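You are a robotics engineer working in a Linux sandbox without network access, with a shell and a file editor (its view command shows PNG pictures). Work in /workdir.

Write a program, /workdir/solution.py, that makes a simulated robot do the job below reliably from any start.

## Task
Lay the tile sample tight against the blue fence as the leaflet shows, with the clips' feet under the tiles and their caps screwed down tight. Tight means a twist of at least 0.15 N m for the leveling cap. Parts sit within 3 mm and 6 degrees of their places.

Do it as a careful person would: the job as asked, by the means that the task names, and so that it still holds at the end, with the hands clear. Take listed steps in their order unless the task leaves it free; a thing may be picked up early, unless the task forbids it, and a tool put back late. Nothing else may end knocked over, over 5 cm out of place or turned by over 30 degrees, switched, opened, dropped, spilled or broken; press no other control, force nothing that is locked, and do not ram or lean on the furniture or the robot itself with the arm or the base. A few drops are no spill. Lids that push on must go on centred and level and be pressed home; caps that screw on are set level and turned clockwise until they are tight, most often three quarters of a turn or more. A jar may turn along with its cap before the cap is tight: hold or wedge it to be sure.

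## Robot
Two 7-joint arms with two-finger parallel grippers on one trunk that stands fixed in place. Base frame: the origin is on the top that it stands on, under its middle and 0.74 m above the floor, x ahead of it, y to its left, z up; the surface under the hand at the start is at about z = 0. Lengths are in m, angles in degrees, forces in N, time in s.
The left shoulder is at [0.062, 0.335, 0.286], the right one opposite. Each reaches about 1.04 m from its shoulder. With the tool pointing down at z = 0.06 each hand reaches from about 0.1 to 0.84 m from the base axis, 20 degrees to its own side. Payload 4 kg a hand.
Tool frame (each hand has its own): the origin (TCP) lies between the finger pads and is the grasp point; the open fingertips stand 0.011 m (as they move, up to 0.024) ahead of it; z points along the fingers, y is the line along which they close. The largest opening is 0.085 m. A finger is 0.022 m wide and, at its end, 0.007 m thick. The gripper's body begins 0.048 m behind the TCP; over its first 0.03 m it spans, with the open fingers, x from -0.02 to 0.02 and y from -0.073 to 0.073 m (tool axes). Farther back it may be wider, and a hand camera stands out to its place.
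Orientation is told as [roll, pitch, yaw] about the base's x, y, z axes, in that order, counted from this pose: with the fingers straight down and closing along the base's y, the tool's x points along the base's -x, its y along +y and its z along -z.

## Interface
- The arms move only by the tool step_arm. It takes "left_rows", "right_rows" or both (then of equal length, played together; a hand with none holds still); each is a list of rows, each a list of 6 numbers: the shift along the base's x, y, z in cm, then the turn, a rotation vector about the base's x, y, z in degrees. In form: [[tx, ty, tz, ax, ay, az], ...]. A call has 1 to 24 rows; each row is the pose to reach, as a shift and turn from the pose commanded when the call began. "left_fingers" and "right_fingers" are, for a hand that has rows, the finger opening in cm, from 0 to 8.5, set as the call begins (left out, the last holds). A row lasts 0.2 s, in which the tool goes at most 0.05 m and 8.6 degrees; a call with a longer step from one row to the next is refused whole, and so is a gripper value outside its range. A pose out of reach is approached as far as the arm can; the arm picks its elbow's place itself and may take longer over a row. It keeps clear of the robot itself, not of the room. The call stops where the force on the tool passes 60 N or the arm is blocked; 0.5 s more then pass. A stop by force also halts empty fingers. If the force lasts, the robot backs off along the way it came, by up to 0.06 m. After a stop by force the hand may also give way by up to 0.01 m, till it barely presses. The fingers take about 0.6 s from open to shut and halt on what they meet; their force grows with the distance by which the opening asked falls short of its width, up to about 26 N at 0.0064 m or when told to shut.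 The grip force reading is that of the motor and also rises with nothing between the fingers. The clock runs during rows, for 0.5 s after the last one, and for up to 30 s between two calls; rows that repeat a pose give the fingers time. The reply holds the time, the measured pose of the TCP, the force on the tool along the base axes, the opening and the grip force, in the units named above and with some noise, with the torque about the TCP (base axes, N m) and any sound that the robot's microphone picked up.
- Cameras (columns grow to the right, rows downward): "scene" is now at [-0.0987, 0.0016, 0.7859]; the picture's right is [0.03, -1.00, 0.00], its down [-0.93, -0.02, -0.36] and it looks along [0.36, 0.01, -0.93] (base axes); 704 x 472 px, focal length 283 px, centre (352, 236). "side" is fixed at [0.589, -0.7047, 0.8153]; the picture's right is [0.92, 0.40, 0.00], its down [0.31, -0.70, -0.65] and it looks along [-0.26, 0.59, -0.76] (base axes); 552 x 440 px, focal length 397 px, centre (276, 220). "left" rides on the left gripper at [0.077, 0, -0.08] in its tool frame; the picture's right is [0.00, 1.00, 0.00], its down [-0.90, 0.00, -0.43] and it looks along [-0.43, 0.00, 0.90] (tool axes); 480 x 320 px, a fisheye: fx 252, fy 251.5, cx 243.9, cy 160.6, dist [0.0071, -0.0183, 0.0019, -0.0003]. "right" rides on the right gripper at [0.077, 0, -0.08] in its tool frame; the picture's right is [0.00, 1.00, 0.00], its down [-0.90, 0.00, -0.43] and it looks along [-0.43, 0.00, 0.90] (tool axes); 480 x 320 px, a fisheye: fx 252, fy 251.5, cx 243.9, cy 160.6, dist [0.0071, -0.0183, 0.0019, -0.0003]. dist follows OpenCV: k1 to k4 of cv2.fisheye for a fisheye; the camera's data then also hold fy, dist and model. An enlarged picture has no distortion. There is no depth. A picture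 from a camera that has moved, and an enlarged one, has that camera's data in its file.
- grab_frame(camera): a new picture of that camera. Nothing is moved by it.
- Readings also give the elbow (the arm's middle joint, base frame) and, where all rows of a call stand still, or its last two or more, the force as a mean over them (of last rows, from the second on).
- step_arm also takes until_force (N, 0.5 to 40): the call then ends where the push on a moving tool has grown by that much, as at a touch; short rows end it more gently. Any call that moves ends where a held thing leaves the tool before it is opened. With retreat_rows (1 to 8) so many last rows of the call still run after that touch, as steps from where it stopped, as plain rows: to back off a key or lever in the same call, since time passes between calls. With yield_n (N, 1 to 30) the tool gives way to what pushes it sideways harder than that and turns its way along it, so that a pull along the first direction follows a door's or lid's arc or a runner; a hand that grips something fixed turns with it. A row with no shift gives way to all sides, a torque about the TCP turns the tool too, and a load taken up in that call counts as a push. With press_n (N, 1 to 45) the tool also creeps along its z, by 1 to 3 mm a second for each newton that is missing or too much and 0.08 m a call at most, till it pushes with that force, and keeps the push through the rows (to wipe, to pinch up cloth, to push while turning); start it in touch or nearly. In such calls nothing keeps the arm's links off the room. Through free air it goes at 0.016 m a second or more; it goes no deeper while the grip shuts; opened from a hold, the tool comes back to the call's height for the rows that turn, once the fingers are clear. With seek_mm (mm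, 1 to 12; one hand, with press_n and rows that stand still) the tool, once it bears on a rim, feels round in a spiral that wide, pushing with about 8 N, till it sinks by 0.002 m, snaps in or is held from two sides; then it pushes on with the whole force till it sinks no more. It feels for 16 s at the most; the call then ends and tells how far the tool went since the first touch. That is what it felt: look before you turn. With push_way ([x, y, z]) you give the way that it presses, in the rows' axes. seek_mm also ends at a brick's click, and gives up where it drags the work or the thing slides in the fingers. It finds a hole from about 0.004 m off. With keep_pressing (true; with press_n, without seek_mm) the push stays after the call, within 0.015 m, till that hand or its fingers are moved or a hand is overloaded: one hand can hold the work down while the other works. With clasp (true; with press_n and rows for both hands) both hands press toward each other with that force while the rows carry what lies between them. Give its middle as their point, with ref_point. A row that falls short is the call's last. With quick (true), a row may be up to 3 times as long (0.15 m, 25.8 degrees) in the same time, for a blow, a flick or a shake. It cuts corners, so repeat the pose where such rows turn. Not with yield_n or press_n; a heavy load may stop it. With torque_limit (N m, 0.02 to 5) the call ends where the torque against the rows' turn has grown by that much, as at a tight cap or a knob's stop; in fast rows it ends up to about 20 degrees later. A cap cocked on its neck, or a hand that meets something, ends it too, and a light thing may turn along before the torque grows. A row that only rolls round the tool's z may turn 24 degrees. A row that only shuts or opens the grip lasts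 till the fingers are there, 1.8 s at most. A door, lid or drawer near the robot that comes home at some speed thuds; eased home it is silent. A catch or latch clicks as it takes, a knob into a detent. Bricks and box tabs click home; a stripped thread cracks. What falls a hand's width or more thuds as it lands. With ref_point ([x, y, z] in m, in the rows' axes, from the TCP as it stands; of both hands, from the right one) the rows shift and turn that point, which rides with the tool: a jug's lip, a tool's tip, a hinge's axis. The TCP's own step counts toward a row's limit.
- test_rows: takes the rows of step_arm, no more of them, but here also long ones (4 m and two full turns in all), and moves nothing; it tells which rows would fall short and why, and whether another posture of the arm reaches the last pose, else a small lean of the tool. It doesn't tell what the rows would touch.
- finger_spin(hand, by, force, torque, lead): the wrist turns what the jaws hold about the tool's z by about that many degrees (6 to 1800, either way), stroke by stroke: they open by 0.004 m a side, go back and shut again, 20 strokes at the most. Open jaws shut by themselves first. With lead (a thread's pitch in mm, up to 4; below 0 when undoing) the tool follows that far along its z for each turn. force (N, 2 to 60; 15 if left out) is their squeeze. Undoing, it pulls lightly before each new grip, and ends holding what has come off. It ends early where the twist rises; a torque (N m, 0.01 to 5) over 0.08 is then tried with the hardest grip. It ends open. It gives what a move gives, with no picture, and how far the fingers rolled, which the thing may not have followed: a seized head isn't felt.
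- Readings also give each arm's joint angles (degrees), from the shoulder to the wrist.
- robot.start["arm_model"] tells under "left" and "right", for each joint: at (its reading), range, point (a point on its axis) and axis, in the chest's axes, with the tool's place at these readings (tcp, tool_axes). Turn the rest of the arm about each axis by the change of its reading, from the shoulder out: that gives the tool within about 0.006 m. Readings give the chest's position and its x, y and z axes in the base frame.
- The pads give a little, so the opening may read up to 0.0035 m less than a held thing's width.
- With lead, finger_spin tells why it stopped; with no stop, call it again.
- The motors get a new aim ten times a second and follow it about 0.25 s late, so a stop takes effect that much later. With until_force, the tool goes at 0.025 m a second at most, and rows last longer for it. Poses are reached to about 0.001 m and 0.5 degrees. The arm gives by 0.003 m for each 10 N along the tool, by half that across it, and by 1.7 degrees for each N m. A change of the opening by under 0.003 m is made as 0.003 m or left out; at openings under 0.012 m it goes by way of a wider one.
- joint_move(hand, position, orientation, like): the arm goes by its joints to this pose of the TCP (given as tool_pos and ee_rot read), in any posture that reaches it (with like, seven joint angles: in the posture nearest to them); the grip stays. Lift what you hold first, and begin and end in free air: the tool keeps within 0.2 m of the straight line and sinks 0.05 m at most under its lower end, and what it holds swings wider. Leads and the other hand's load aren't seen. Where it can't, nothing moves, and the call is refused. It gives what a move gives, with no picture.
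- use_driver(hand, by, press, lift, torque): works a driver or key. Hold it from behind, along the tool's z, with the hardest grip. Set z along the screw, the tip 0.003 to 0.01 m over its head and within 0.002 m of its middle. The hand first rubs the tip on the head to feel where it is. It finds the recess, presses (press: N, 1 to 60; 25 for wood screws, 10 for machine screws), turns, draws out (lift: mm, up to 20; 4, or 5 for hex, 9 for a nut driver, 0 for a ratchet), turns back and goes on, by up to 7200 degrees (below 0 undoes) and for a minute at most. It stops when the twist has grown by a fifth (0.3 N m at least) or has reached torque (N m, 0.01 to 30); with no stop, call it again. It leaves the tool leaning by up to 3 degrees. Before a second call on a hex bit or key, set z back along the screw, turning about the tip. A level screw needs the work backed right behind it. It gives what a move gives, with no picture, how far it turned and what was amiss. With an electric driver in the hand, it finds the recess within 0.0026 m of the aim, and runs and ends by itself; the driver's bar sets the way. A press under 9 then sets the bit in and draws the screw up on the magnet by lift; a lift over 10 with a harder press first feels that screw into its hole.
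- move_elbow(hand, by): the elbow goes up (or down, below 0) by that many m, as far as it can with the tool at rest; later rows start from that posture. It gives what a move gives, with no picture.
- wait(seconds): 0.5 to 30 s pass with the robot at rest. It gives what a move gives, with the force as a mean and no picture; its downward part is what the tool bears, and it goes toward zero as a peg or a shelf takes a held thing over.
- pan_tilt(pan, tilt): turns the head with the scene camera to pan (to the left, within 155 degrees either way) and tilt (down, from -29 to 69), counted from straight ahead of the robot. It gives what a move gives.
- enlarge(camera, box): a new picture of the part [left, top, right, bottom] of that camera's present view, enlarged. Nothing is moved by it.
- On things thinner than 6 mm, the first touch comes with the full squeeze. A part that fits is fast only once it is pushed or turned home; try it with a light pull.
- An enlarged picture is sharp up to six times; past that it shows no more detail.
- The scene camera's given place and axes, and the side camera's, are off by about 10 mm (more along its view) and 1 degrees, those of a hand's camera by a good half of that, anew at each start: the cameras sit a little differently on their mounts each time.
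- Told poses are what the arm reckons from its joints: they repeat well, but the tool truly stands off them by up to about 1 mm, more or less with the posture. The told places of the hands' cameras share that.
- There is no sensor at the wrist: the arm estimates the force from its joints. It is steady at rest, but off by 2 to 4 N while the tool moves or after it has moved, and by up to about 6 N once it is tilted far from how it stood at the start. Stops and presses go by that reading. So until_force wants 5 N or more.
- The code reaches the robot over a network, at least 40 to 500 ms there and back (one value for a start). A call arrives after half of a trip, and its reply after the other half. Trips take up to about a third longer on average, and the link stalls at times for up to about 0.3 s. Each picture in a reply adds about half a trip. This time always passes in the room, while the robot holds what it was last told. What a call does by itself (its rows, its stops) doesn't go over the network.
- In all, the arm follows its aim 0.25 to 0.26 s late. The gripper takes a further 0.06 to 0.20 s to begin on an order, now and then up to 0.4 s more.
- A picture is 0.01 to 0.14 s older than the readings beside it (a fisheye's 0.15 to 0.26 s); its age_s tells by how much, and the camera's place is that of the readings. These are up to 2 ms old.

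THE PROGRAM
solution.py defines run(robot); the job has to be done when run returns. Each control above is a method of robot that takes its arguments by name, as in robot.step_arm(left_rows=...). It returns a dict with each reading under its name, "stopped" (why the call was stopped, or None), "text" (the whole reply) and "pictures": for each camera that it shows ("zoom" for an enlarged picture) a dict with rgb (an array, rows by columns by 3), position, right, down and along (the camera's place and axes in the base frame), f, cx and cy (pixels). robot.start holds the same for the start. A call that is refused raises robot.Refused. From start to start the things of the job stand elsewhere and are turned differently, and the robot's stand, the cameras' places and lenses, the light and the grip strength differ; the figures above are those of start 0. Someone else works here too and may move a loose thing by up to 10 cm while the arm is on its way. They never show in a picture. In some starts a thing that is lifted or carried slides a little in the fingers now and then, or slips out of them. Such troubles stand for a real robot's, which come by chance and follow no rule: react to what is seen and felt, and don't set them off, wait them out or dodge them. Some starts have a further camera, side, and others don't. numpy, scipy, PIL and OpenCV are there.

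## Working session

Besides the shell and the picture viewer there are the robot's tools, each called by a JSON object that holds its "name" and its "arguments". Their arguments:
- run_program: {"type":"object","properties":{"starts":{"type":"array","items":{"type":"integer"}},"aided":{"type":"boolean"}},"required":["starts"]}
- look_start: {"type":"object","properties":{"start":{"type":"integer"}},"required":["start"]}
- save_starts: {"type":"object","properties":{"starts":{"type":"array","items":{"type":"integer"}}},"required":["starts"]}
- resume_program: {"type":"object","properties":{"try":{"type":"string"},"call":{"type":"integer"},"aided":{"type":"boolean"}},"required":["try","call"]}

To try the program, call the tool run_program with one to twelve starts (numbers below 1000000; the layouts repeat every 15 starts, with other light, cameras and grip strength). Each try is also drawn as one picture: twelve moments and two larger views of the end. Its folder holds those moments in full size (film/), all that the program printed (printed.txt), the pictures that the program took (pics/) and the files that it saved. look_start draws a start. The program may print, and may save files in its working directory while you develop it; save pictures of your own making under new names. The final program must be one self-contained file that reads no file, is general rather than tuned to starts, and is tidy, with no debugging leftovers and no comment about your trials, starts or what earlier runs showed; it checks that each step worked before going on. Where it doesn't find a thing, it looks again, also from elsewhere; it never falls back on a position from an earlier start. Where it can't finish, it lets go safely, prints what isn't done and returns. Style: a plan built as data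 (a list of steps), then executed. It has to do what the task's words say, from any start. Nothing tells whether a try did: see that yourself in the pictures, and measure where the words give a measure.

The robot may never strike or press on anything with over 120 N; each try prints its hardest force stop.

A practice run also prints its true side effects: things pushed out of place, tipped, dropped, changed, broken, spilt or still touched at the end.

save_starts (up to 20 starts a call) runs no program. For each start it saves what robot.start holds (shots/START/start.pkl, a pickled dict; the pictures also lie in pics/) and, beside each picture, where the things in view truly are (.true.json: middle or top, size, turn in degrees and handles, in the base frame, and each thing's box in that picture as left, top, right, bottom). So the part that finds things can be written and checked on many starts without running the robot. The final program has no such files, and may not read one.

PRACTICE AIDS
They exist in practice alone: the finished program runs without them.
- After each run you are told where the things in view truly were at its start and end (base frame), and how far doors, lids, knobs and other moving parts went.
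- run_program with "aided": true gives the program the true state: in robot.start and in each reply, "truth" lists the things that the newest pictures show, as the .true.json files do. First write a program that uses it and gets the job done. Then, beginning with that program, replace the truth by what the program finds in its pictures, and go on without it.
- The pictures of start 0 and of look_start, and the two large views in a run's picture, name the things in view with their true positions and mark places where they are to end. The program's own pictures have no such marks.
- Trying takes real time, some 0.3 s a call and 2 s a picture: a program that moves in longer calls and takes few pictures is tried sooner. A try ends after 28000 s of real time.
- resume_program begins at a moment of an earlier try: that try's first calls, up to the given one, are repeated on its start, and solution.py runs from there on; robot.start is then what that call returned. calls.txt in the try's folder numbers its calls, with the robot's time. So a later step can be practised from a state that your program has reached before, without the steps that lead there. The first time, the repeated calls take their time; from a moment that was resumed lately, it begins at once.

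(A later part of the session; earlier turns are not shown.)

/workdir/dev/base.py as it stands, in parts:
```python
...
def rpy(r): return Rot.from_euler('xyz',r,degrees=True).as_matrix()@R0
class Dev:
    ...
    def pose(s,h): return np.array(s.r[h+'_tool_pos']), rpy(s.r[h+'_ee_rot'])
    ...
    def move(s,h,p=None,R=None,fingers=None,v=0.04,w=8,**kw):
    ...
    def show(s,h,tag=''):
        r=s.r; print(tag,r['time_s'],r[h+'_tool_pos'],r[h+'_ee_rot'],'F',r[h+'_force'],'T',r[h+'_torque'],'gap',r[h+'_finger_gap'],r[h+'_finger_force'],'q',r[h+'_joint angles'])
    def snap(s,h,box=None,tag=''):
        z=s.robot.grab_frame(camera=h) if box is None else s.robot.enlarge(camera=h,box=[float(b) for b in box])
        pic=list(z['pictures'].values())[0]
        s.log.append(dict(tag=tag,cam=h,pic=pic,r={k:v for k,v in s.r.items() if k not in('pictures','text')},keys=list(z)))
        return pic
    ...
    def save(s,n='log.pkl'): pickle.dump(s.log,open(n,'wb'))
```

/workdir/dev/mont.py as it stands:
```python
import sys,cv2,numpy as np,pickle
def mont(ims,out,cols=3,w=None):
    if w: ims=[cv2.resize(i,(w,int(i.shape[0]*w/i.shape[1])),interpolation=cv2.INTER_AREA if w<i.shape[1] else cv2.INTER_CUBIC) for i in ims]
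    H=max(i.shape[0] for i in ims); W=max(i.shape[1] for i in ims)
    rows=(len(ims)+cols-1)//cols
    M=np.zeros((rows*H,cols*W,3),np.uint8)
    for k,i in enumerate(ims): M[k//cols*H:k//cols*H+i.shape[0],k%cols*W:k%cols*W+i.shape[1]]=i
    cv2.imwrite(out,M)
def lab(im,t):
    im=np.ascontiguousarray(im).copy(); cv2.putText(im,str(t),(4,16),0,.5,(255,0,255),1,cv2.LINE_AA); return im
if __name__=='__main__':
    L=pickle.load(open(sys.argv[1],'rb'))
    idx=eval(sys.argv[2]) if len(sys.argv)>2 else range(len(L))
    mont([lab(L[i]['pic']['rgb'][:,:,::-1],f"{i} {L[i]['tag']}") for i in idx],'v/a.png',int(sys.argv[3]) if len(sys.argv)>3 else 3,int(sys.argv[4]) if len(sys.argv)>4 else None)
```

```bash
cd /workdir; head -c 3500 runs/005_start0/printed.txt; python3 dev/mont.py runs/005_start0/log.pkl "list(range(0,8))+[10,11,12,13,14,15,16,17]" 4 352
```

```text
 8.0 [0.2826, -0.0404, 0.2267] [0.3, 0.0, -0.1] F [1.2, 0.6, -0.3] T [-0.07, 0.04, -0.01] gap 0.0853 0.1 q [175.4, -30.0, 101.7, 109.4, 31.9, 67.2, 94.5]
 10.4 [0.2929, -0.0409, 0.2017] [0.7, -0.4, -0.1] F [-0.2, 0.9, -2.3] T [-0.07, 0.01, 0.07] gap 0.0853 0.0 q [175.2, -39.2, 95.9, 111.6, 42.6, 69.1, 84.9]
 12.8 [0.295, -0.0394, 0.1988] [0.8, 0.2, -11.4] F [-0.3, 0.2, -1.4] T [-0.04, -0.06, 0.02] gap 0.0853 0.1 q [175.2, -45.2, 90.7, 111.3, 47.4, 73.8, 68.4]
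 15.6 [0.2982, -0.0366, 0.2035] [0.9, 0.2, -23.2] F [0.1, 0.8, -1.5] T [-0.33, -0.23, -0.11] gap 0.0853 0.0 q [175.4, -40.9, 95.0, 110.4, 43.8, 70.7, 61.2]
 19.3 [0.3105, -0.0582, 0.1688] [0.1, 9.8, -90.3] F [0.0, -0.7, -1.4] T [0.13, 0.03, 0.1] gap 0.0853 0.0 q [166.6, -29.6, 108.8, 121.1, 32.4, 44.6, 13.8]
 22.4 [0.3047, -0.0453, 0.2281] [0.0, 10.2, -134.7] F [-0.9, -0.3, -2.3] T [0.14, -0.23, -0.04] gap 0.0853 0.1 q [169.1, -15.6, 109.9, 116.6, 22.3, 49.8, -25.2]
 25.6 [0.2889, -0.0397, 0.2666] [-0.1, 15.3, -179.8] F [1.1, 0.7, -3.1] T [0.02, -0.03, -0.1] gap 0.0853 0.1 q [175.1, -16.8, 99.6, 112.0, 35.0, 65.0, -89.4]
 29.4 [0.3037, -0.0209, 0.2394] [2.7, 4.8, -119.4] F [-0.1, -0.4, -1.4] T [0.1, -0.23, 0.12] gap 0.0853 0.1 q [175.1, -37.9, 90.7, 107.8, 44.6, 73.3, -36.6]
 31.5 [0.3043, -0.021, 0.2392] [3.1, 4.7, -116.8] F [1.0, -0.1, -1.2] T [0.12, 0.05, 0.01] gap 0.0853 0.0 q [175.3, -38.4, 90.4, 107.7, 45.2, 73.8, -34.6]
 36.3 [0.327, -0.0237, 0.1975] [-2.3, 10.9, -20.9] F [-0.5, -0.2, -1.4] T [-0.14, -0.22, -0.1] gap 0.0853 0.1 q [175.4, -53.3, 93.8, 99.2, 42.8, 79.8, 70.6]
 61.5 [0.2828, -0.0399, 0.2263] [0.0, 0.0, 0.0] F [-1.7, 1.2, 2.2] T [-0.29, -0.13, -0.04] gap 0.0853 0.0 q [21.3, 33.1, -59.0, 94.5, 29.9, 69.8, 93.0]
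 65.3 [0.3097, -0.0394, 0.1511] [0.0, 0.0, 0.0] F [-2.8, 0.3, 0.3] T [-0.24, -0.42, -0.05] gap 0.0853 0.1 q [22.4, 39.9, -53.7, 98.8, 36.4, 60.5, 91.3]
 68.5 [0.3008, -0.0506, 0.1886] [0.0, 0.0, 45.1] F [-2.5, 1.0, 0.6] T [-0.22, -0.28, -0.05] gap 0.0853 0.1 q [29.4, 32.9, -43.6, 94.9, 25.0, 62.4, 54.6]
 71.6 [0.3091, -0.0681, 0.2263] [0.1, 0.1, 89.6] F [-2.0, 0.4, 0.3] T [-0.2, -0.31, -0.1] gap 0.0853 0.0 q [36.9, 29.6, -32.6, 87.6, 16.6, 67.7, 18.0]
 74.1 [0.3104, -0.0217, 0.1688] [-0.3, 9.7, 90.2] F [-1.8, 0.8, 0.1] T [-0.15, -0.44, 0.0] gap 0.0853 0.1 q [16.5, 28.9, -47.3, 108.4, 23.2, 44.6, 15.5]
 77.2 [0.3044, -0.0345, 0.2277] [0.2, 10.3, 134.9] F [-1.2, 2.0, 0.5] T [-0.32, -0.24, -0.11] gap 0.0853 0.1 q [31.2, 19.1, -34.2, 103.8, 17.5, 51.5, -27.8]
 80.3 [0.2891, -0.0398, 0.266] [-0.1, 14.8, -179.9] F [-0.5, 0.7, 2.3] T [-0.18, 0.02, -0.15] gap 0.0853 0.1 q [50.4, 17.0, -22.7, 97.6, 23.1, 63.9, -81.9]
 84.7 [0.3101, -0.0681, 0.2268] [0.0, 0.1, 90.3] F [-1.7, 0.1, 1.7] T [-0.14, -0.15, -0.04] gap 0.0853 0.1 q [30.2, 32.7, -44.5, 87.3, 23.8, 69.7, 11.3]
 89.0 [0.26, -0.0401, 0.1713] [-0.1, -15.0, 0.0] F [-0.6, 0.7, 2.1] T [-0.2, -0.12, 0.16] gap 0.0853 0.1 q [31.6, 34.5, -59.6, 108.7, 51.6, 63.0, 64.9]
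```

View /workdir/v/a.png

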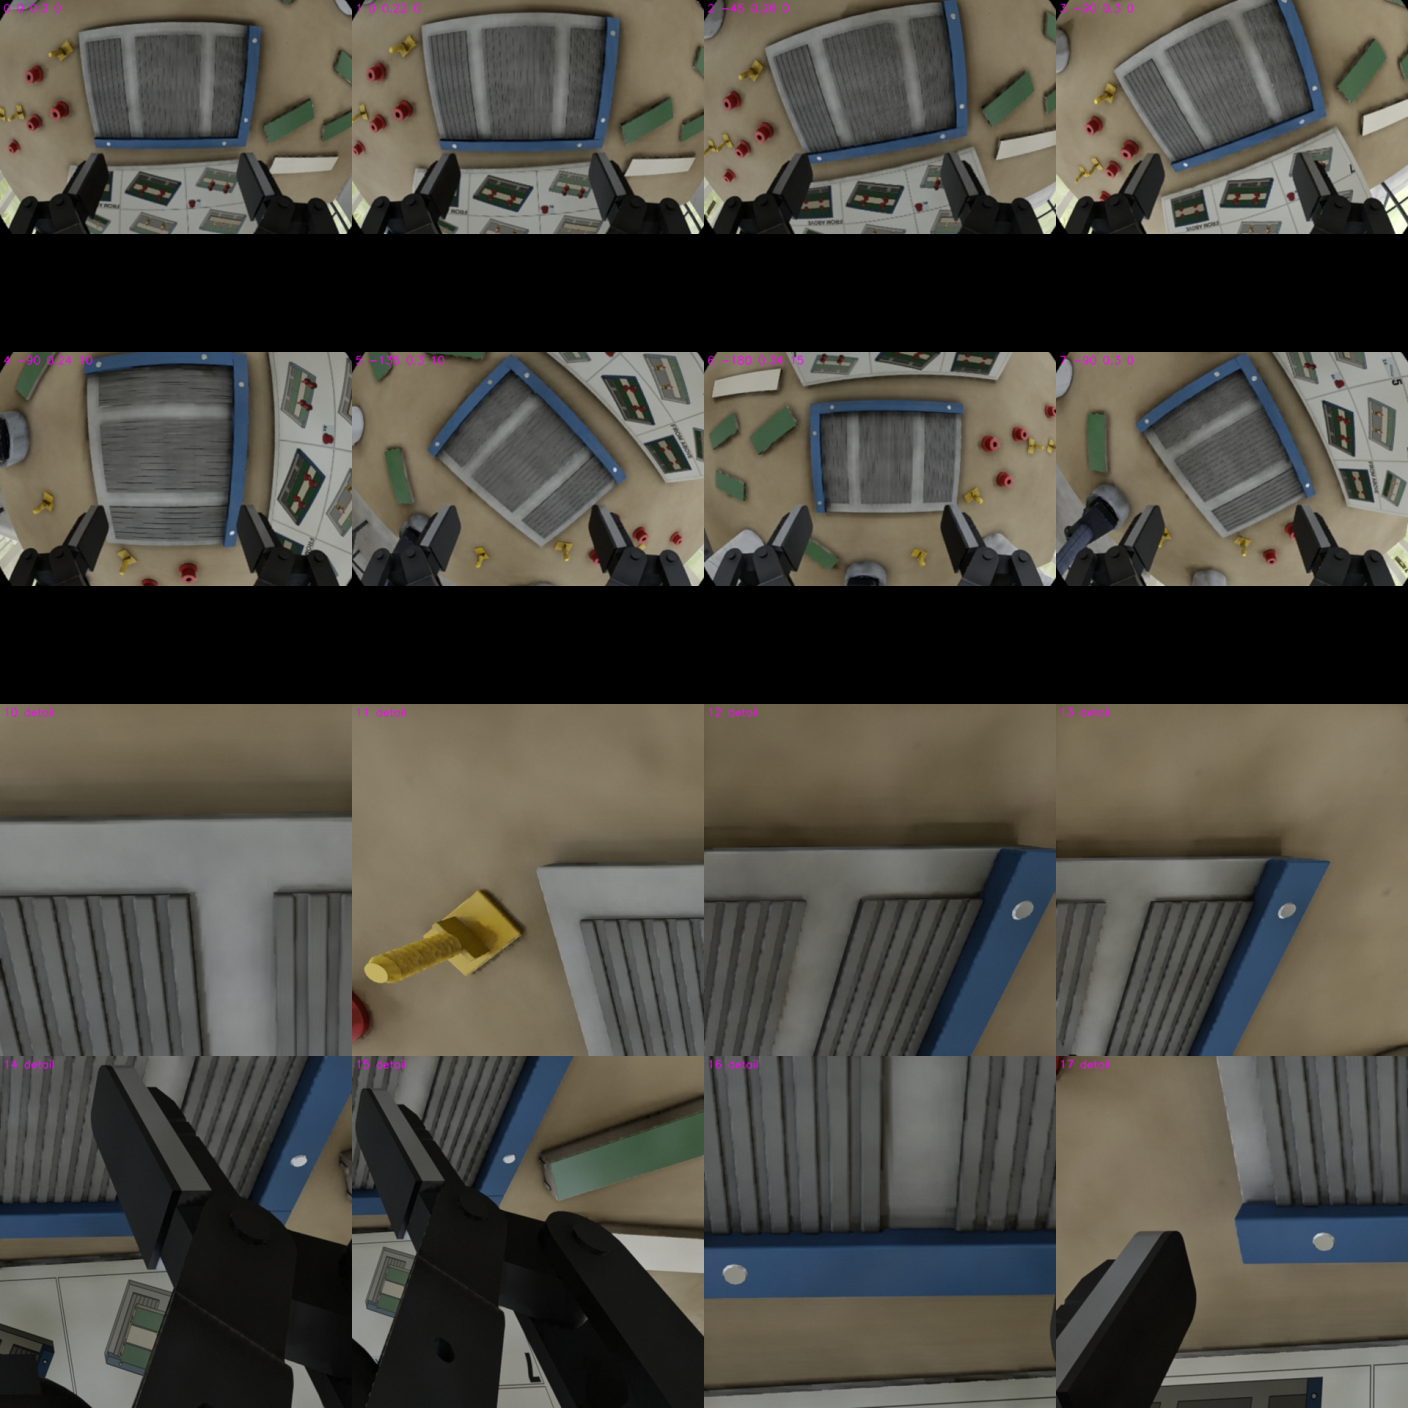

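```bash
cd /workdir; cat > dev/cam.py <<'E'
import numpy as np, cv2, pickle
from scipy.spatial.transform import Rotation as Rot
from scipy.optimize import least_squares
class Cam:
    def __init__(s,pic,fix=np.zeros(6)):
        s.pic=pic
        A=np.array([pic['right'],pic['down'],pic['along']],float).T
        U,_,V=np.linalg.svd(A); A=U@V
        s.p=np.array(pic['position'])+A@fix[:3]; s.A=A@Rot.from_rotvec(fix[3:]).as_matrix()
        s.f=np.array([pic['f'],pic.get('fy',pic['f'])]); s.c=np.array([pic['cx'],pic['cy']])+OFF
        s.k=pic.get('dist')
    def proj(s,P):
        v=(np.asarray(P,float)-s.p)@s.A
        if s.k is None: return v[...,:2]/v[...,2:]*s.f+s.c
        r=np.maximum(np.hypot(v[...,0],v[...,1]),1e-9); t=np.arctan2(r,v[...,2]); t2=t*t; k=s.k
        td=t*(1+t2*(k[0]+t2*(k[1]+t2*(k[2]+t2*k[3]))))
        return v[...,:2]*(td/r)[...,None]*s.f+s.c
    def ray(s,uv):
        m=(np.asarray(uv,float)-s.c)/s.f
        if s.k is None: v=np.concatenate([m,np.ones(m.shape[:-1]+(1,))],-1)
        else:
            td=np.maximum(np.linalg.norm(m,axis=-1),1e-9); t=td.copy(); k=s.k
            for _ in range(8):
                t2=t*t; t=td/(1+t2*(k[0]+t2*(k[1]+t2*(k[2]+t2*k[3]))))
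            v=np.concatenate([m*(np.sin(t)/td)[...,None],np.cos(t)[...,None]],-1)
        return v@s.A.T
    def plane(s,uv,z):
        d=s.ray(uv); return s.p+d*((z-s.p[2])/d[...,2])[...,None]
OFF=-0.5
def screws(rgb):
    f=rgb.astype(np.float32); b=(f[...,2]-f[...,0])/(f.sum(2)+20)
    m=(b>0.10).astype(np.uint8)
    cs,h=cv2.findContours(m,cv2.RETR_CCOMP,cv2.CHAIN_APPROX_NONE); out=[]
    for c,hh in zip(cs,h[0] if h is not None else []):
        if hh[3]<0 or cv2.contourArea(cs[hh[3]])<300: continue
        x,y,w,k=cv2.boundingRect(c)
        if w<4 or k<4: continue
        mm=np.zeros(m.shape,np.uint8); cv2.drawContours(mm,[c],-1,1,-1); mm=cv2.dilate(mm,np.ones((3,3)))
        R=f[...,0]; ring=cv2.dilate(mm,np.ones((3,3)))>mm
        lo=np.median(R[ring]); hi=R[mm>0].max()
        if hi<lo+40: continue
        wgt=np.clip((R-lo)/(hi-lo)-.2,0,.6)*mm
        Y,X=np.mgrid[:m.shape[0],:m.shape[1]]
        out.append([(wgt*X).sum()/wgt.sum(),(wgt*Y).sum()/wgt.sum()])
    return np.array(out).reshape(-1,2)
E
cat > dev/ba.py <<'E'
import sys; sys.path.insert(0,'dev')
import cam; from cam import *
L=pickle.load(open('runs/005_start0/log.pkl','rb'))
S0=np.array([[0.3976,-0.1706,.03],[0.3987,0.05,.03],[0.3507,0.085,.03],[0.2105,0.085,.03]])
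for hand in ('right','left'):
  obs=[]
  for i,e in enumerate(L):
    if e['cam']!=hand: continue
    c=Cam(e['pic'])
    for uv in screws(e['pic']['rgb']):
        P=c.plane(uv,.03); d=np.linalg.norm(S0-P,axis=1)
        if d.min()<.025: obs.append((i,d.argmin(),uv))
  for off in (0,-.5):
    cam.OFF=off
    def res(x):
        S=x[6:].reshape(4,3); return np.concatenate([(Cam(L[i]['pic'],x[:6]).proj(S[k])-uv)*252/L[i]['pic']['f'] for i,k,uv in obs])
    r=least_squares(res,np.r_[np.zeros(6),S0.ravel()],loss='soft_l1',f_scale=.3,x_scale=.01)
    S=r.x[6:].reshape(4,3)
    print(hand,off,len(obs),'rms',np.sqrt((r.fun**2).mean()).round(3),'fix mm',(r.x[:3]*1e3).round(2),np.degrees(r.x[3:6]).round(2))
  print((S*1e3).round(2)); u=(S[0]-S[1]); u[2]=0; u/=np.linalg.norm(u); v=np.array([-u[1],u[0],0]); print(np.degrees(np.arctan2(u[1],u[0])),((S-S[1])@np.array([u,v]).T*1e3).round(2).tolist())
  print({i:r.fun.reshape(-1,2)[[j for j,o in enumerate(obs) if o[0]==i]].mean(0).round(2).tolist() for i in sorted({o[0] for o in obs})})
  pickle.dump((r.x[:6],S),open(f'dev/fix0_{hand}.pkl','wb'))
E
python3 dev/ba.py; python3 -c "
import pickle
for s in range(15):
    d=pickle.load(open(f'shots/{s}/start.pkl','rb')); print(s,d['left_joint angles'],d['right_joint angles'],d['left_ee_rot'],d['right_ee_rot'],d['pictures']['left']['f'],d['pictures']['right']['f'])
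"
```

```text
right 0 45 rms 0.186 fix mm [ 4.8  -1.04  5.46] [-0.54  0.07  0.55]
right -0.5 45 rms 0.183 fix mm [ 4.71 -0.81  4.48] [-0.39 -0.02  0.5 ]
[[ 398.48 -171.6    20.75]
 [ 397.94   48.64   21.77]
 [ 350.1    83.75   21.61]
 [ 210.46   83.87   20.61]]
-89.858175090002 [[220.24, 0.0], [0.0, 0.0], [-35.23, -47.75], [-35.69, -187.39]]
{0: [-0.1, 0.08], 1: [-0.04, 0.01], 2: [-0.18, 0.14], 3: [0.08, -0.21], 4: [0.06, -0.21], 5: [-0.02, -0.04], 6: [0.05, 0.14], 7: [-0.03, -0.1], 8: [0.05, 0.15], 9: [0.13, -0.06], 12: [0.16, 0.12], 13: [0.03, -0.24], 14: [-0.08, 0.03], 15: [-0.12, -0.04], 16: [-0.14, 0.11], 17: [0.0, 0.15]}
left 0 31 rms 0.191 fix mm [  0.13   0.79 -10.11] [-0.17  0.47  0.07]
left -0.5 31 rms 0.19 fix mm [ 1.000e-02  6.200e-01 -1.015e+01] [-0.08  0.37  0.09]
[[ 397.82 -170.84   22.8 ]
 [ 397.62   48.57   22.3 ]
 [ 349.75   83.38   22.82]
 [ 210.39   82.91   23.23]]
-89.94552202708897 [[219.4, -0.0], [0.0, 0.0], [-34.86, -47.84], [-34.53, -187.19]]
{20: [0.07, 0.07], 21: [-0.19, -0.6], 22: [-0.03, 0.08], 23: [0.09, 0.04], 24: [0.07, 0.16], 25: [-0.04, -0.01], 26: [0.06, 0.01], 27: [-0.1, -0.17], 28: [0.05, 0.05]}
0 [21.7, 39.0, -22.3, 56.2, 13.8, 87.0, 139.9] [120.5, -32.3, 74.0, 103.1, 31.0, 87.2, 129.1] [0.0, 0.0, 0.0] [0.0, 0.0, 0.0] 252.0 252.0
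1 [8.0, 10.6, 36.3, 90.9, -6.3, 80.6, -151.1] [46.5, 22.2, -0.4, 82.7, 0.2, 75.0, 133.1] [0.0, 0.0, 0.1] [0.1, -0.1, 0.0] 252.0 252.0
2 [17.7, 14.1, 49.3, 97.4, -11.1, 73.5, -146.1] [34.9, 17.5, -9.6, 89.5, 3.1, 73.2, 135.0] [0.1, -0.1, 0.0] [0.0, -0.1, 0.0] 252.0 252.0
3 [34.2, 44.4, -7.0, 32.3, 5.0, 103.4, 141.9] [-59.3, 23.6, 19.8, 79.0, -8.0, 78.8, -100.8] [0.0, 0.0, 0.1] [0.0, 0.0, 0.0] 252.0 252.0
4 [24.5, 12.8, -18.0, 88.4, 4.0, 79.4, 137.0] [45.7, 22.9, 68.5, 95.9, -21.9, 76.2, -153.4] [0.0, 0.0, 0.1] [0.0, -0.1, 0.1] 252.0 252.0
5 [-7.2, 18.6, -41.2, 93.3, 12.7, 72.9, 143.7] [-15.9, 16.0, -48.4, 90.5, 12.1, 78.9, 146.3] [0.0, 0.0, 0.0] [0.1, -0.1, 0.0] 252.0 252.0
6 [-2.7, 5.0, 23.2, 99.2, -2.0, 76.3, -153.6] [47.8, 23.4, 0.0, 80.9, 0.0, 75.6, 132.2] [0.0, 0.0, -0.1] [0.1, -0.1, 0.0] 252.0 252.0
7 [-1.2, 28.9, 42.7, 74.9, -19.2, 83.5, -137.6] [43.6, 18.1, -1.2, 77.9, 0.4, 84.0, 135.2] [0.0, 0.0, 0.0] [0.0, 0.0, 0.0] 252.0 252.0
8 [26.3, 31.2, 62.9, 81.6, -27.6, 83.8, -144.0] [31.0, 30.0, -10.7, 78.9, 5.6, 71.6, 138.0] [0.0, 0.0, 0.0] [0.0, 0.0, 0.0] 252.0 252.0
9 [-4.6, 16.6, -35.0, 95.9, 10.0, 70.7, 147.5] [-12.0, 18.9, -46.3, 94.2, 14.2, 73.0, 142.9] [0.0, 0.0, -0.1] [0.0, 0.0, -0.1] 252.0 252.0
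10 [15.6, 10.7, 50.4, 97.7, -8.5, 75.6, -143.5] [49.4, 25.2, 0.1, 78.7, -0.1, 76.3, 130.6] [0.0, -0.1, 0.0] [-0.1, 0.1, -0.1] 252.0 252.0
11 [6.2, 18.8, -29.6, 83.5, 9.3, 80.0, 144.0] [-37.3, 35.3, -79.4, 86.5, 34.7, 86.7, 137.9] [-0.1, -0.1, 0.0] [0.0, -0.1, 0.0] 252.0 252.0
12 [-4.6, 16.9, -37.4, 90.2, 10.5, 76.5, 146.0] [-2.4, 22.3, -39.8, 93.6, 15.2, 69.5, 139.4] [0.0, 0.0, 0.0] [0.0, -0.2, 0.1] 252.0 252.0
13 [18.0, 14.2, 50.1, 98.1, -11.4, 73.0, -145.4] [51.6, 26.5, -0.2, 65.8, 0.0, 87.6, 128.4] [0.0, -0.1, 0.0] [0.1, 0.0, 0.1] 252.0 252.0
14 [11.3, 27.7, 48.3, 89.2, -21.3, 72.7, -139.9] [44.7, 21.2, -1.3, 85.9, 0.6, 72.9, 134.2] [0.0, 0.0, 0.0] [-0.1, -0.1, 0.2] 252.0 252.0
```

```bash
cd /workdir; cat > dev/ortho.py <<'E'
import sys; sys.path.insert(0,'dev')
from cam import *
from mont import *
L=pickle.load(open('runs/005_start0/log.pkl','rb'))
fix,S=pickle.load(open('dev/fix0_right.pkl','rb'))
u=(S[0]-S[1]); u/=np.linalg.norm(u); v=S[3]-S[2]; v-=u*(u@v); v/=np.linalg.norm(v); n=np.cross(v,u)
O=S[1]-u*.025+v*.010   # guess of inner corner, at screw height
def ortho(i,u0,u1,v0,v1,dz,s=.00025):
    U,V=np.meshgrid(np.arange(u0,u1,s),np.arange(v0,v1,s))
    P=O+U[...,None]*u+V[...,None]*v+dz*n
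    q=Cam(L[i]['pic'],fix).proj(P).astype(np.float32)
    return cv2.remap(L[i]['pic']['rgb'],q[...,0],q[...,1],cv2.INTER_CUBIC),(q[...,0]>1)&(q[...,1]>1)&(q[...,0]<478)&(q[...,1]<L[i]['pic']['rgb'].shape[0]-2)
if __name__=='__main__':
    print(n)
    for name,box,views in [('ribend',(.17,.25,.17,.19),[0,1,2,3,4,5,6,7,10,11,18,19]),('front',(.12,.2,.197,.207),[0,1,2,4,5,6,7,10,18]),('fence',(.05,.2,-.026,-.014),[0,1,2,3,4,5,6,7,16]),('ribs',(.09,.17,.05,.15),[0,1,2,3,4,5,6,7,10,16])]:
        out=[]
        for dz in np.arange(-.018,.003,.001):
            ims=[]
            for i in views:
                a,m=ortho(i,*box,dz,.0005)
                if m.mean()>.95:
                    g=cv2.GaussianBlur(a.mean(2),(0,0),1); g=g-cv2.GaussianBlur(g,(0,0),4); ims.append(g/g.std())
            out.append((round(dz*1e3),round(float(np.mean(ims,0).std()),3)))
        print(name,len(ims),sorted(out,key=lambda t:-t[1])[:4])
    ims=[]
    for dz in (-.001,-.009):
        acc=0;w=0
        for i in [0,1,2,3,4,5,6,7,8,9]:
            a,m=ortho(i,-.03,.29,-.03,.215,dz,.0005); m&=a.max(2)>45; acc=acc+a*m[...,None].astype(float); w=w+m
        im=(acc/np.maximum(w,1)[...,None]).astype(np.uint8)[:,:,::-1].copy()
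        ims.append(im)
        g=im.astype(float)
        def edges(p,o,name):
            d=np.abs(np.gradient(cv2.GaussianBlur(p[None],(0,0),1)[0],axis=0)).sum(-1)
            k=[j for j in range(1,len(d)-1) if d[j]>d[j-1] and d[j]>=d[j+1] and d[j]>7]
            print(dz,name,[(round((j+.5*(d[j-1]-d[j+1])/(d[j-1]-2*d[j]+d[j+1]))*.5+o,1),int(d[j])) for j in k])
        edges(g[200:380].mean(0),-30,'u'); edges(g[:,250:380].mean(1),-30,'v');edges(g[30:50].mean(0),-30,'u fence'); edges(g[:,25:40].mean(1),-30,'v fence')
    mont(ims,'v/a.png',2)
E
python3 dev/ortho.py
```

```text
[-0.00717255 -0.0046413   0.99996351]
ribend 9 [(-8, 0.842), (-9, 0.833), (-7, 0.833), (-10, 0.813)]
front 7 [(-9, 0.963), (-10, 0.956), (-8, 0.95), (-11, 0.927)]
fence 8 [(2, 0.594), (1, 0.585), (0, 0.576), (-1, 0.566)]
ribs 8 [(-8, 0.735), (-9, 0.734), (-7, 0.728), (-10, 0.727)]
-0.001 u [(np.float64(-20.6), 14), (np.float64(-1.1), 25), (np.float64(1.5), 9), (np.float64(3.5), 9), (np.float64(52.2), 12), (np.float64(72.9), 10), (np.float64(156.7), 7), (np.float64(159.2), 7), (np.float64(168.7), 7), (np.float64(173.1), 14), (np.float64(194.9), 29), (np.float64(197.9), 15), (np.float64(204.6), 8), (np.float64(207.4), 8), (np.float64(213.7), 8), (np.float64(216.7), 9), (np.float64(223.0), 8), (np.float64(226.0), 9), (np.float64(232.5), 10), (np.float64(235.3), 8), (np.float64(241.7), 9), (np.float64(244.6), 9), (np.float64(250.9), 10), (np.float64(253.9), 10), (np.float64(258.2), 14), (np.float64(268.9), 17)]
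-0.001 v [(np.float64(-20.0), 9), (np.float64(-0.7), 22), (np.float64(1.5), 16), (np.float64(3.5), 17), (np.float64(179.7), 12), (np.float64(199.3), 20)]
-0.001 u fence [(np.float64(-20.1), 9), (np.float64(21.6), 25), (np.float64(28.0), 26), (np.float64(242.7), 33), (np.float64(249.2), 32), (np.float64(275.6), 9)]
-0.001 v fence [(np.float64(-20.0), 9), (np.float64(34.1), 19), (np.float64(40.7), 17), (np.float64(174.0), 17), (np.float64(181.2), 19), (np.float64(200.6), 10)]
-0.009 u [(np.float64(-23.9), 11), (np.float64(-3.7), 16), (np.float64(-0.6), 14), (np.float64(1.0), 7), (np.float64(3.2), 8), (np.float64(51.0), 14), (np.float64(73.2), 12), (np.float64(130.6), 8), (np.float64(140.1), 8), (np.float64(149.6), 8), (np.float64(152.1), 7), (np.float64(159.2), 9), (np.float64(161.7), 8), (np.float64(168.8), 8), (np.float64(171.3), 8), (np.float64(175.8), 15), (np.float64(198.5), 34), (np.float64(201.3), 17), (np.float64(208.4), 9), (np.float64(211.1), 8), (np.float64(217.9), 9), (np.float64(220.6), 9), (np.float64(227.5), 9), (np.float64(230.2), 9), (np.float64(237.1), 11), (np.float64(240.0), 9), (np.float64(246.5), 11), (np.float64(249.5), 9), (np.float64(256.0), 10), (np.float64(259.0), 10), (np.float64(263.3), 14), (np.float64(274.4), 20)]
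-0.009 v [(np.float64(-6.2), 8), (np.float64(-2.4), 12), (np.float64(-0.6), 7), (np.float64(0.3), 7), (np.float64(181.4), 18), (np.float64(200.6), 39)]
-0.009 u fence [(np.float64(-23.2), 8), (np.float64(20.2), 15), (np.float64(26.9), 15), (np.float64(248.0), 18), (np.float64(254.4), 16), (np.float64(281.1), 7)]
-0.009 v fence [(np.float64(30.2), 16), (np.float64(33.0), 13), (np.float64(37.9), 15), (np.float64(173.9), 11), (np.float64(177.9), 15), (np.float64(182.0), 11), (np.float64(184.9), 14), (np.float64(204.6), 8)]
```

View /workdir/v/a.png

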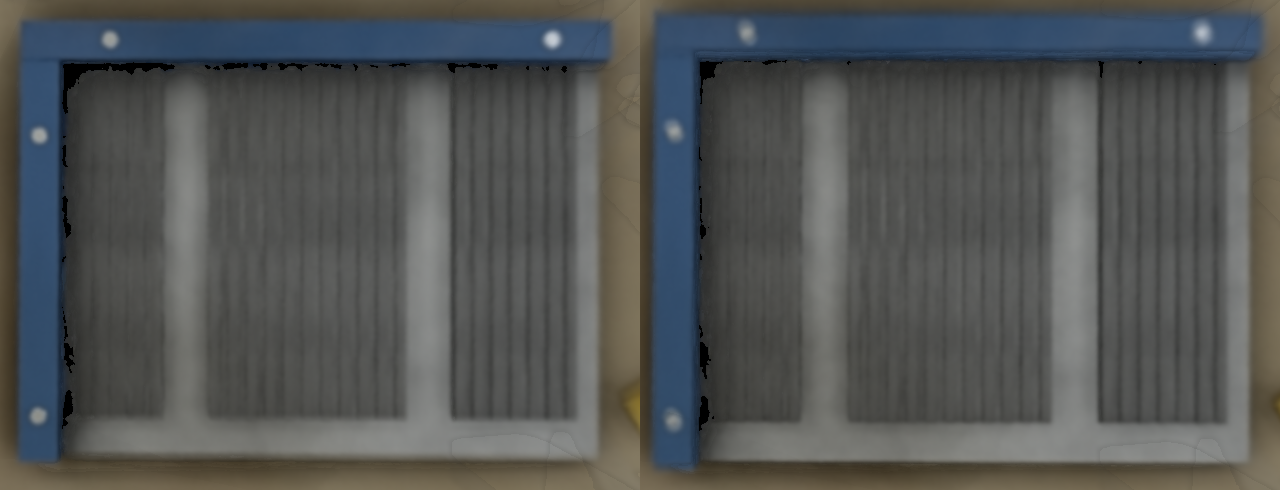

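```bash
cd /workdir; cat > dev/t.py <<'E'
import sys; sys.path.insert(0,'dev')
from ortho import *
ims=[]
for i,box in [(10,(.165,.215,.16,.21)),(18,(.165,.215,.16,.21)),(16,(.165,.215,-.025,.025)),(12,(.04,.09,.16,.21))]:
    a,m=ortho(i,*box,-.008,.000125); a=np.clip(a[:,:,::-1]*1.5,0,255).astype(np.uint8)
    for k in range(0,400,40): cv2.line(a,(k,0),(k,12),(0,0,255)); cv2.line(a,(0,k),(12,k),(0,0,255))
    ims.append(lab(a,f'{box}'))
mont(ims,'v/a.png',4)
E
python3 dev/t.py
cat > dev/kin.py <<'E'
import numpy as np,pickle
from scipy.spatial.transform import Rotation as Rot
d=pickle.load(open('shots/0/start.pkl','rb'))
def zero(side):
    m=d['arm_model'][side]; P=np.array(m['point']); A=np.array(m['axis']); q=np.radians(m['at']); t=np.array(m['tcp']); R=np.array(m['tool_axes']).T
    for j in range(7):
        M=Rot.from_rotvec(-q[j]*A[j]/np.linalg.norm(A[j])).as_matrix()
        P[j+1:]=(P[j+1:]-P[j])@M.T+P[j]; A[j+1:]=A[j+1:]@M.T; t=M@(t-P[j])+P[j]; R=M@R
    return P,A,t,R
if __name__=='__main__':
  for s in ('left','right'):
    for x in zero(s): print(x.round(4).tolist())
E
python3 dev/kin.py
```

```text
[[0.06, 0.33, -0.1283], [0.06, 0.3354, 0.0], [0.06, 0.3417, 0.2104], [0.06, 0.3354, 0.4208], [0.06, 0.329, 0.6292], [0.06, 0.3288, 0.7351], [0.0599, 0.3286, 0.9025]]
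[[0.0, 0.0, -1.0], [-0.0, 1.0, 0.0], [0.0, 0.0, 1.0], [-0.0, 1.0, 0.0001], [-0.0, 0.0, 1.0], [-0.0001, 1.0, 0.0], [0.0, -0.0001, 1.0]]
[0.0599, 0.3286, 1.0446]
[[-1.0, 0.0002, 0.0], [-0.0002, -1.0, -0.0001], [0.0, -0.0001, 1.0]]
[[0.06, -0.33, -0.1283], [0.06, -0.3353, 0.0], [0.0601, -0.3418, 0.2104], [0.0601, -0.3355, 0.4208], [0.0602, -0.329, 0.6292], [0.0602, -0.3288, 0.7351], [0.0602, -0.3287, 0.9025]]
[[0.0, 0.0, 1.0], [0.0, 1.0, 0.0], [-0.0001, -0.0001, -1.0], [0.0001, 1.0, -0.0001], [-0.0001, -0.0001, -1.0], [0.0001, 1.0, -0.0001], [-0.0001, -0.0, -1.0]]
[0.0602, -0.3287, 1.0446]
[[-1.0, -0.0001, 0.0001], [0.0001, -1.0, 0.0], [0.0001, 0.0, 1.0]]
```

View /workdir/v/a.png

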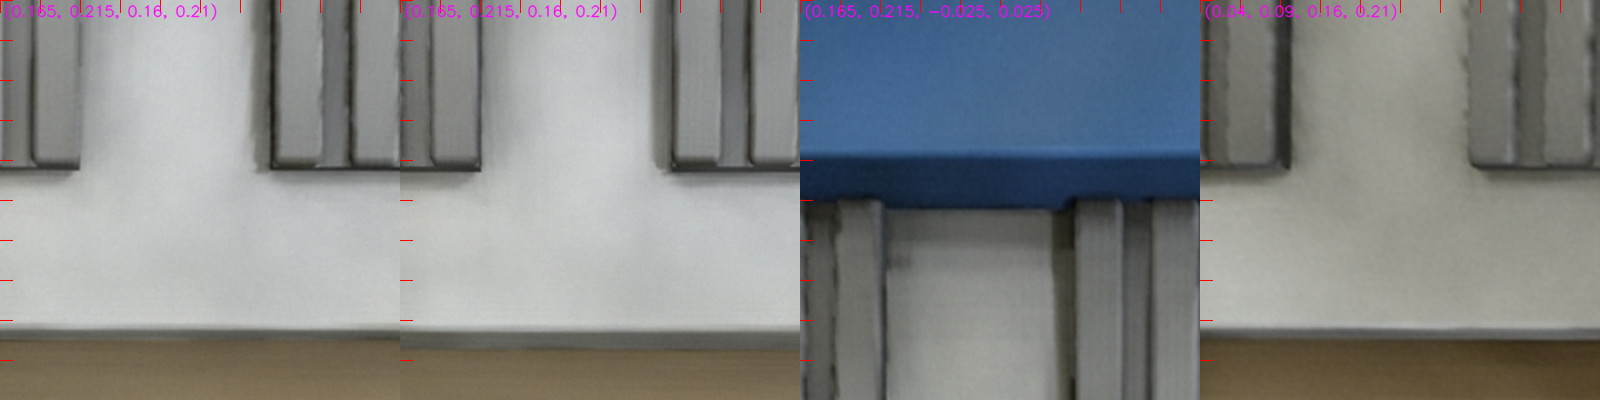

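```bash
cd /workdir; cat > dev/truth.py <<'E'
import json,glob,numpy as np
def truth(s):
    T={}
    for f in glob.glob(f'shots/{s%15}/pics/*.true.json'):
        for t in json.load(open(f))['things']: T[(t['name'],tuple(t['centre']))]=t
    return [T[k] for k in sorted(T)]
E
python3 - <<'E'
import sys; sys.path.insert(0,'dev')
from truth import *
for s in range(15):
    o=[]
    for t in truth(s):
        c=np.array(t['centre'][:2]); dl=np.linalg.norm(c-[.06,.33]); dr=np.linalg.norm(c-[.06,-.33]); d0=np.linalg.norm(c)
        n=t['name'].split()[1]
        if n=='leaflet': continue
        own=dl if 'tile' in t['name'] else dr
        if own<.25 or d0<.14 or own>.7:
            sh=np.array([.06,.33 if 'tile' in t['name'] else -.33]); az=np.degrees(np.arctan2(*(c-sh)[::-1]))
            o.append(f"{n}({c[0]:.2f},{c[1]:.2f}) own {own:.2f} post {d0:.2f}"+(f" axis-radial {abs((t['yaw']-az+90)%180-90):.0f}" if 'tile' in t['name'] else ''))
    print(s,' | '.join(o))
E
cat dev/base.py - > solution.py <<'E'
def run(robot):
    d=Dev(robot)
    d.move('left',[0.40,0.45,0.36]); d.move('right',[0.36,-0.40,0.38])
    try:
        d.r=robot.joint_move(hand='right',position=[0.40,-0.40,0.38],orientation=[0,0,-90],like=[-10,10,0,90,0,80,90]); print(d.r['text'])
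    except robot.Refused as e: print('refused',e)
    try:
        d.r=robot.joint_move(hand='left',position=[0.40,0.40,0.38],orientation=[0,0,90],like=[-10,10,0,90,0,80,90]); d.show('left')
    except robot.Refused as e: print('refused',e)
    def test(h,path):
        p0,Ra=d.pose(h)
        rows=[np.r_[(np.array(p)-p0)*100,np.degrees(Rot.from_matrix(R@Ra.T).as_rotvec())].tolist() for p,R in path]
        r=robot.test_rows(**{h+'_rows':rows}); print(h,path[-1][0],{k:v for k,v in r.items() if k not in('truth','pictures','text')} if h=='x' else r['text']); return r
    for yaw in (-90,0,180):
        R=rpy([0,0,yaw])
        for c in [(0.07,-0.129),(0.16,-0.33),(0.079,-0.011),(-0.066,-0.086),(0.023,-0.224)]:
            r=test('right',[([0.33,-0.25,.15],R),([*c,.15],R),([*c,.03],R)])
    print(r.keys())
    for yaw in (90,0):
        R=rpy([0,0,yaw])
        for c in [(0.07,-0.129),(0.16,-0.33),(0.079,-0.011),(0.023,-0.224)]:
            test('left',[([0.33,0,.15],R),([*c,.15],R),([*c,.03],R)])
    d.move('right',[0.32,-0.3,0.15]); d.show('right')
    d.move('right',[0.2,-0.1,0.15]); d.show('right')
    d.move('right',[0.3,0.05,0.15]); d.show('right')
    d.move('right',[0.35,-0.5,0.15]); d.show('right')
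    d.move('right',[0.32,-0.3,0.15]); d.show('right')
    d.r=robot.move_elbow(hand='right',by=0.2); print(d.r['text'][:200]); d.show('right')
    d.move('left',[0.33,0.1,0.2],rpy([0,0,0])); d.move('left',[0.33,0.1,0.2],rpy([0,0,180])); d.snap('left')
    d.move('left',[0.25,0.0,0.2],rpy([0,30,180])); d.snap('left'); d.snap('side'); d.snap('scene')
    d.save()
E
```

```text
0 cap(0.25,-0.32) own 0.19 post 0.41 | clip(0.07,-0.13) own 0.20 post 0.15 | clip(0.22,-0.24) own 0.18 post 0.32 | green(0.08,0.12) own 0.21 post 0.15 axis-radial 45 | green(0.23,0.36) own 0.18 post 0.43 axis-radial 63
1 clip(0.08,-0.01) own 0.32 post 0.08 | clip(0.15,-0.27) own 0.11 post 0.31 | green(0.16,0.37) own 0.11 post 0.40 axis-radial 52 | green(0.29,0.42) own 0.24 post 0.51 axis-radial 15
2 cap(0.17,-0.27) own 0.12 post 0.32 | cap(0.19,-0.12) own 0.24 post 0.23 | clip(0.05,-0.13) own 0.20 post 0.14 | clip(0.10,-0.03) own 0.30 post 0.11 | cream(0.76,0.28) own 0.71 post 0.81 axis-radial 81 | green(0.82,0.49) own 0.78 post 0.96 axis-radial 70
3 clip(0.17,-0.45) own 0.16 post 0.48 | green(0.05,0.17) own 0.16 post 0.18 axis-radial 41 | green(0.13,-0.01) own 0.34 post 0.13 axis-radial 50 | green(0.20,0.13) own 0.24 post 0.24 axis-radial 29
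4 cap(0.16,-0.28) own 0.12 post 0.32 | clip(0.17,-0.41) own 0.14 post 0.44 | clip(0.27,-0.36) own 0.22 post 0.46 | clip(0.28,-0.27) own 0.22 post 0.38 | green(0.18,0.23) own 0.16 post 0.30 axis-radial 80 | green(0.20,0.37) own 0.15 post 0.43 axis-radial 8
5 clip(0.12,-0.04) own 0.29 post 0.13 | clip(0.16,-0.33) own 0.10 post 0.36 | clip(0.19,-0.20) own 0.18 post 0.28 | green(0.12,0.45) own 0.13 post 0.46 axis-radial 57 | green(0.20,0.29) own 0.15 post 0.35 axis-radial 24
6 cap(0.02,-0.22) own 0.11 post 0.23 | clip(0.05,0.08) own 0.41 post 0.09 | clip(0.09,-0.08) own 0.25 post 0.12 | clip(0.10,-0.16) own 0.18 post 0.19
7 cap(0.24,-0.40) own 0.19 post 0.46 | clip(0.13,-0.19) own 0.16 post 0.23 | green(0.19,0.42) own 0.16 post 0.46 axis-radial 6
8 clip(0.12,-0.15) own 0.19 post 0.19 | clip(0.19,-0.31) own 0.13 post 0.36 | green(0.14,0.50) own 0.19 post 0.52 axis-radial 70 | green(0.19,0.37) own 0.13 post 0.42 axis-radial 12
9 cap(0.25,-0.19) own 0.24 post 0.32 | clip(0.07,-0.20) own 0.13 post 0.21 | clip(0.12,-0.15) own 0.19 post 0.20 | clip(0.16,-0.33) own 0.10 post 0.37 | clip(0.20,-0.15) own 0.22 post 0.25 | green(0.13,0.45) own 0.14 post 0.47 axis-radial 81 | green(0.21,0.31) own 0.15 post 0.37 axis-radial 68
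10 cap(0.11,-0.26) own 0.08 post 0.29 | cap(0.20,-0.13) own 0.24 post 0.23 | clip(0.04,-0.12) own 0.21 post 0.12 | clip(0.08,0.04) own 0.37 post 0.09
11 clip(0.11,-0.16) own 0.17 post 0.20 | clip(0.22,-0.23) own 0.19 post 0.32 | green(0.09,0.15) own 0.18 post 0.18 axis-radial 77 | green(0.20,0.48) own 0.20 post 0.52 axis-radial 82 | green(0.25,0.31) own 0.20 post 0.40 axis-radial 71
12 clip(0.12,-0.45) own 0.13 post 0.47 | clip(0.14,-0.23) own 0.13 post 0.26 | clip(0.16,-0.33) own 0.10 post 0.36 | clip(0.21,-0.15) own 0.24 post 0.26 | green(0.10,0.50) own 0.18 post 0.51 axis-radial 30 | green(0.21,0.28) own 0.16 post 0.35 axis-radial 21 | green(0.25,0.48) own 0.24 post 0.54 axis-radial 40
13 cap(0.18,-0.26) own 0.14 post 0.32 | clip(-0.07,-0.09) own 0.27 post 0.11 | clip(0.14,-0.13) own 0.21 post 0.19
14 clip(0.23,-0.35) own 0.18 post 0.42 | green(0.09,0.24) own 0.09 post 0.26 axis-radial 76 | green(0.13,0.48) own 0.16 post 0.50 axis-radial 21 | green(0.28,0.40) own 0.23 post 0.49 axis-radial 64
```

{"name": "run_program", "arguments": {"starts": [0], "aided": true}}

```text
start 0: the program ran to its end; ended at 42 s after 40 calls; force stops 0; side effects: none; picture: runs/006_start0/film.png
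truly, at the start (base frame, m): short green floor tile middle [0.076, 0.124, 0.005], turned -131.0 degrees; short green floor tile middle [0.235, 0.364, 0.005], turned -106.0 degrees; short green floor tile middle [0.362, 0.198, 0.005], turned -61.0 degrees; short green floor tile middle [0.378, 0.373, 0.005], turned -70.0 degrees; long cream floor tile middle [0.493, 0.304, 0.005], turned -97.0 degrees; leveling clip middle [0.07, -0.129, 0.023], turned 156.0 degrees; leveling clip middle [0.216, -0.241, 0.023], turned -148.0 degrees; leveling clip middle [0.333, -0.413, 0.023], turned -95.0 degrees; leveling clip middle [0.337, -0.501, 0.023], turned -113.0 degrees; leveling cap middle [0.331, -0.273, 0.014], turned -64.0 degrees; leveling cap middle [0.25, -0.322, 0.014], turned 96.0 degrees; leveling cap middle [0.358, -0.362, 0.014], turned -165.0 degrees; leveling cap middle [0.433, -0.493, 0.014], turned 101.0 degrees; tile leaflet middle [0.561, -0.084, 0.133], turned -86.0 degrees
truly, at the end (base frame, m): short green floor tile middle [0.076, 0.124, 0.005], turned -131.0 degrees; short green floor tile middle [0.235, 0.364, 0.005], turned -106.0 degrees; short green floor tile middle [0.362, 0.198, 0.005], turned -61.0 degrees; short green floor tile middle [0.378, 0.373, 0.005], turned -70.0 degrees; long cream floor tile middle [0.493, 0.304, 0.005], turned -97.0 degrees; leveling clip middle [0.07, -0.129, 0.023], turned 156.0 degrees; leveling clip middle [0.216, -0.241, 0.023], turned -148.0 degrees; leveling clip middle [0.333, -0.413, 0.023], turned -95.0 degrees; leveling clip middle [0.337, -0.501, 0.023], turned -113.0 degrees; leveling cap middle [0.331, -0.273, 0.014], turned -64.0 degrees; leveling cap middle [0.25, -0.322, 0.014], turned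 96.0 degrees; leveling cap middle [0.358, -0.362, 0.014], turned -165.0 degrees; leveling cap middle [0.433, -0.493, 0.014], turned 101.0 degrees; tile leaflet middle [0.561, -0.084, 0.133], turned -86.0 degrees
ort: row 2, 3 (row 2: the arm would meet the robot's body; short by 0.048 m and 0.0 degrees; no clear posture reaches the last pose from here)
left [0.079, -0.011, 0.03] left hand would fall short: row 3 (row 3: the arm would meet the robot's body; short by 0.089 m and 0.0 degrees; no clear posture reaches the last pose from here)
left [0.023, -0.224, 0.03] left hand would fall short: row 2, 3 (row 2: the arm would meet the other arm; short by 0.086 m and 0.0 degrees; no clear posture reaches the last pose from here; it does with the tool turned by [-11.0, -11.0, 0.0] degrees about the base axes)
left [0.07, -0.129, 0.03] every row is in reach
left [0.16, -0.33, 0.03] left hand would fall short: row 2, 3 (row 2: the arm would meet the other arm; short by 0.073 m and 0.0 degrees; no clear posture reaches the last pose from here)
left [0.079, -0.011, 0.03] left hand would fall short: row 3 (row 3: the arm would meet the robot's body; short by 0.114 m and 0.0 degrees; no clear posture reaches the last pose from here; it does with the tool turned by [0.0, 15.0, 0.0] degrees about the base axes)
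left [0.023, -0.224, 0.03] left hand would fall short: row 2, 3 (row 2: the arm would meet the other arm; short by 0.039 m and 0.0 degrees; no clear posture reaches the last pose from here; it does with the tool turned by [-15.0, 0.0, 0.0] degrees about the base axes)
 21.4 [0.3198, -0.2997, 0.1502] [0.0, 0.1, -90.0] F [-0.6, 0.2, -1.7] T [0.02, -0.17, 0.11] gap 0.0853 0.2 q [-8.6, 9.2, -16.7, 131.6, 4.0, 39.6, 79.2]
 23.5 [0.1999, -0.1007, 0.1493] [0.1, 0.0, -90.0] F [-0.3, 0.0, -0.6] T [-0.03, -0.16, 0.12] gap 0.0853 0.0 q [30.6, 11.8, -32.0, 130.3, 9.7, 40.1, 20.5]
 25.3 [0.3003, 0.0498, 0.1502] [0.0, 0.1, -90.0] F [-1.1, 0.1, -1.2] T [0.08, -0.22, -0.12] gap 0.0853 0.1 q [39.3, 31.8, -27.1, 98.8, 17.4, 53.5, 16.7]
 29.5 [0.3504, -0.4984, 0.1499] [0.0, 0.1, -90.0] F [0.1, 0.7, -1.9] T [-0.08, -0.03, 0.03] gap 0.0853 0.0 q [-43.5, 17.7, -16.2, 119.7, 6.9, 43.5, 113.0]
 32.1 [0.3203, -0.3015, 0.1507] [0.0, 0.1, -90.0] F [0.2, 0.2, -2.5] T [-0.06, -0.07, -0.03] gap 0.0853 0.0 q [-16.7, 9.9, -25.4, 131.3, 6.4, 39.9, 76.7]
time_s: 33.0
left_tool_pos: [0.4002, 0.3997, 0.3796]
left_ee_rot: [0.0, 0.0, 90.0]
left_force: [-1.8, -0.7, 0.1]
left_torque: [0.06, -0.3, -0.05]
left_finger_gap: 0.0853
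left_finger_force: 0.0
left_jo
 33.0 [0.3203, -0.3014, 0.1508] [0.0, 0.1, -90.0] F [0.2, 0.3, -2.2] T [-0.06, -0.07, -0.03] gap 0.0853 0.0 q [-16.7, 9.9, -25.4, 131.3, 6.4, 39.9, 76.7]
```

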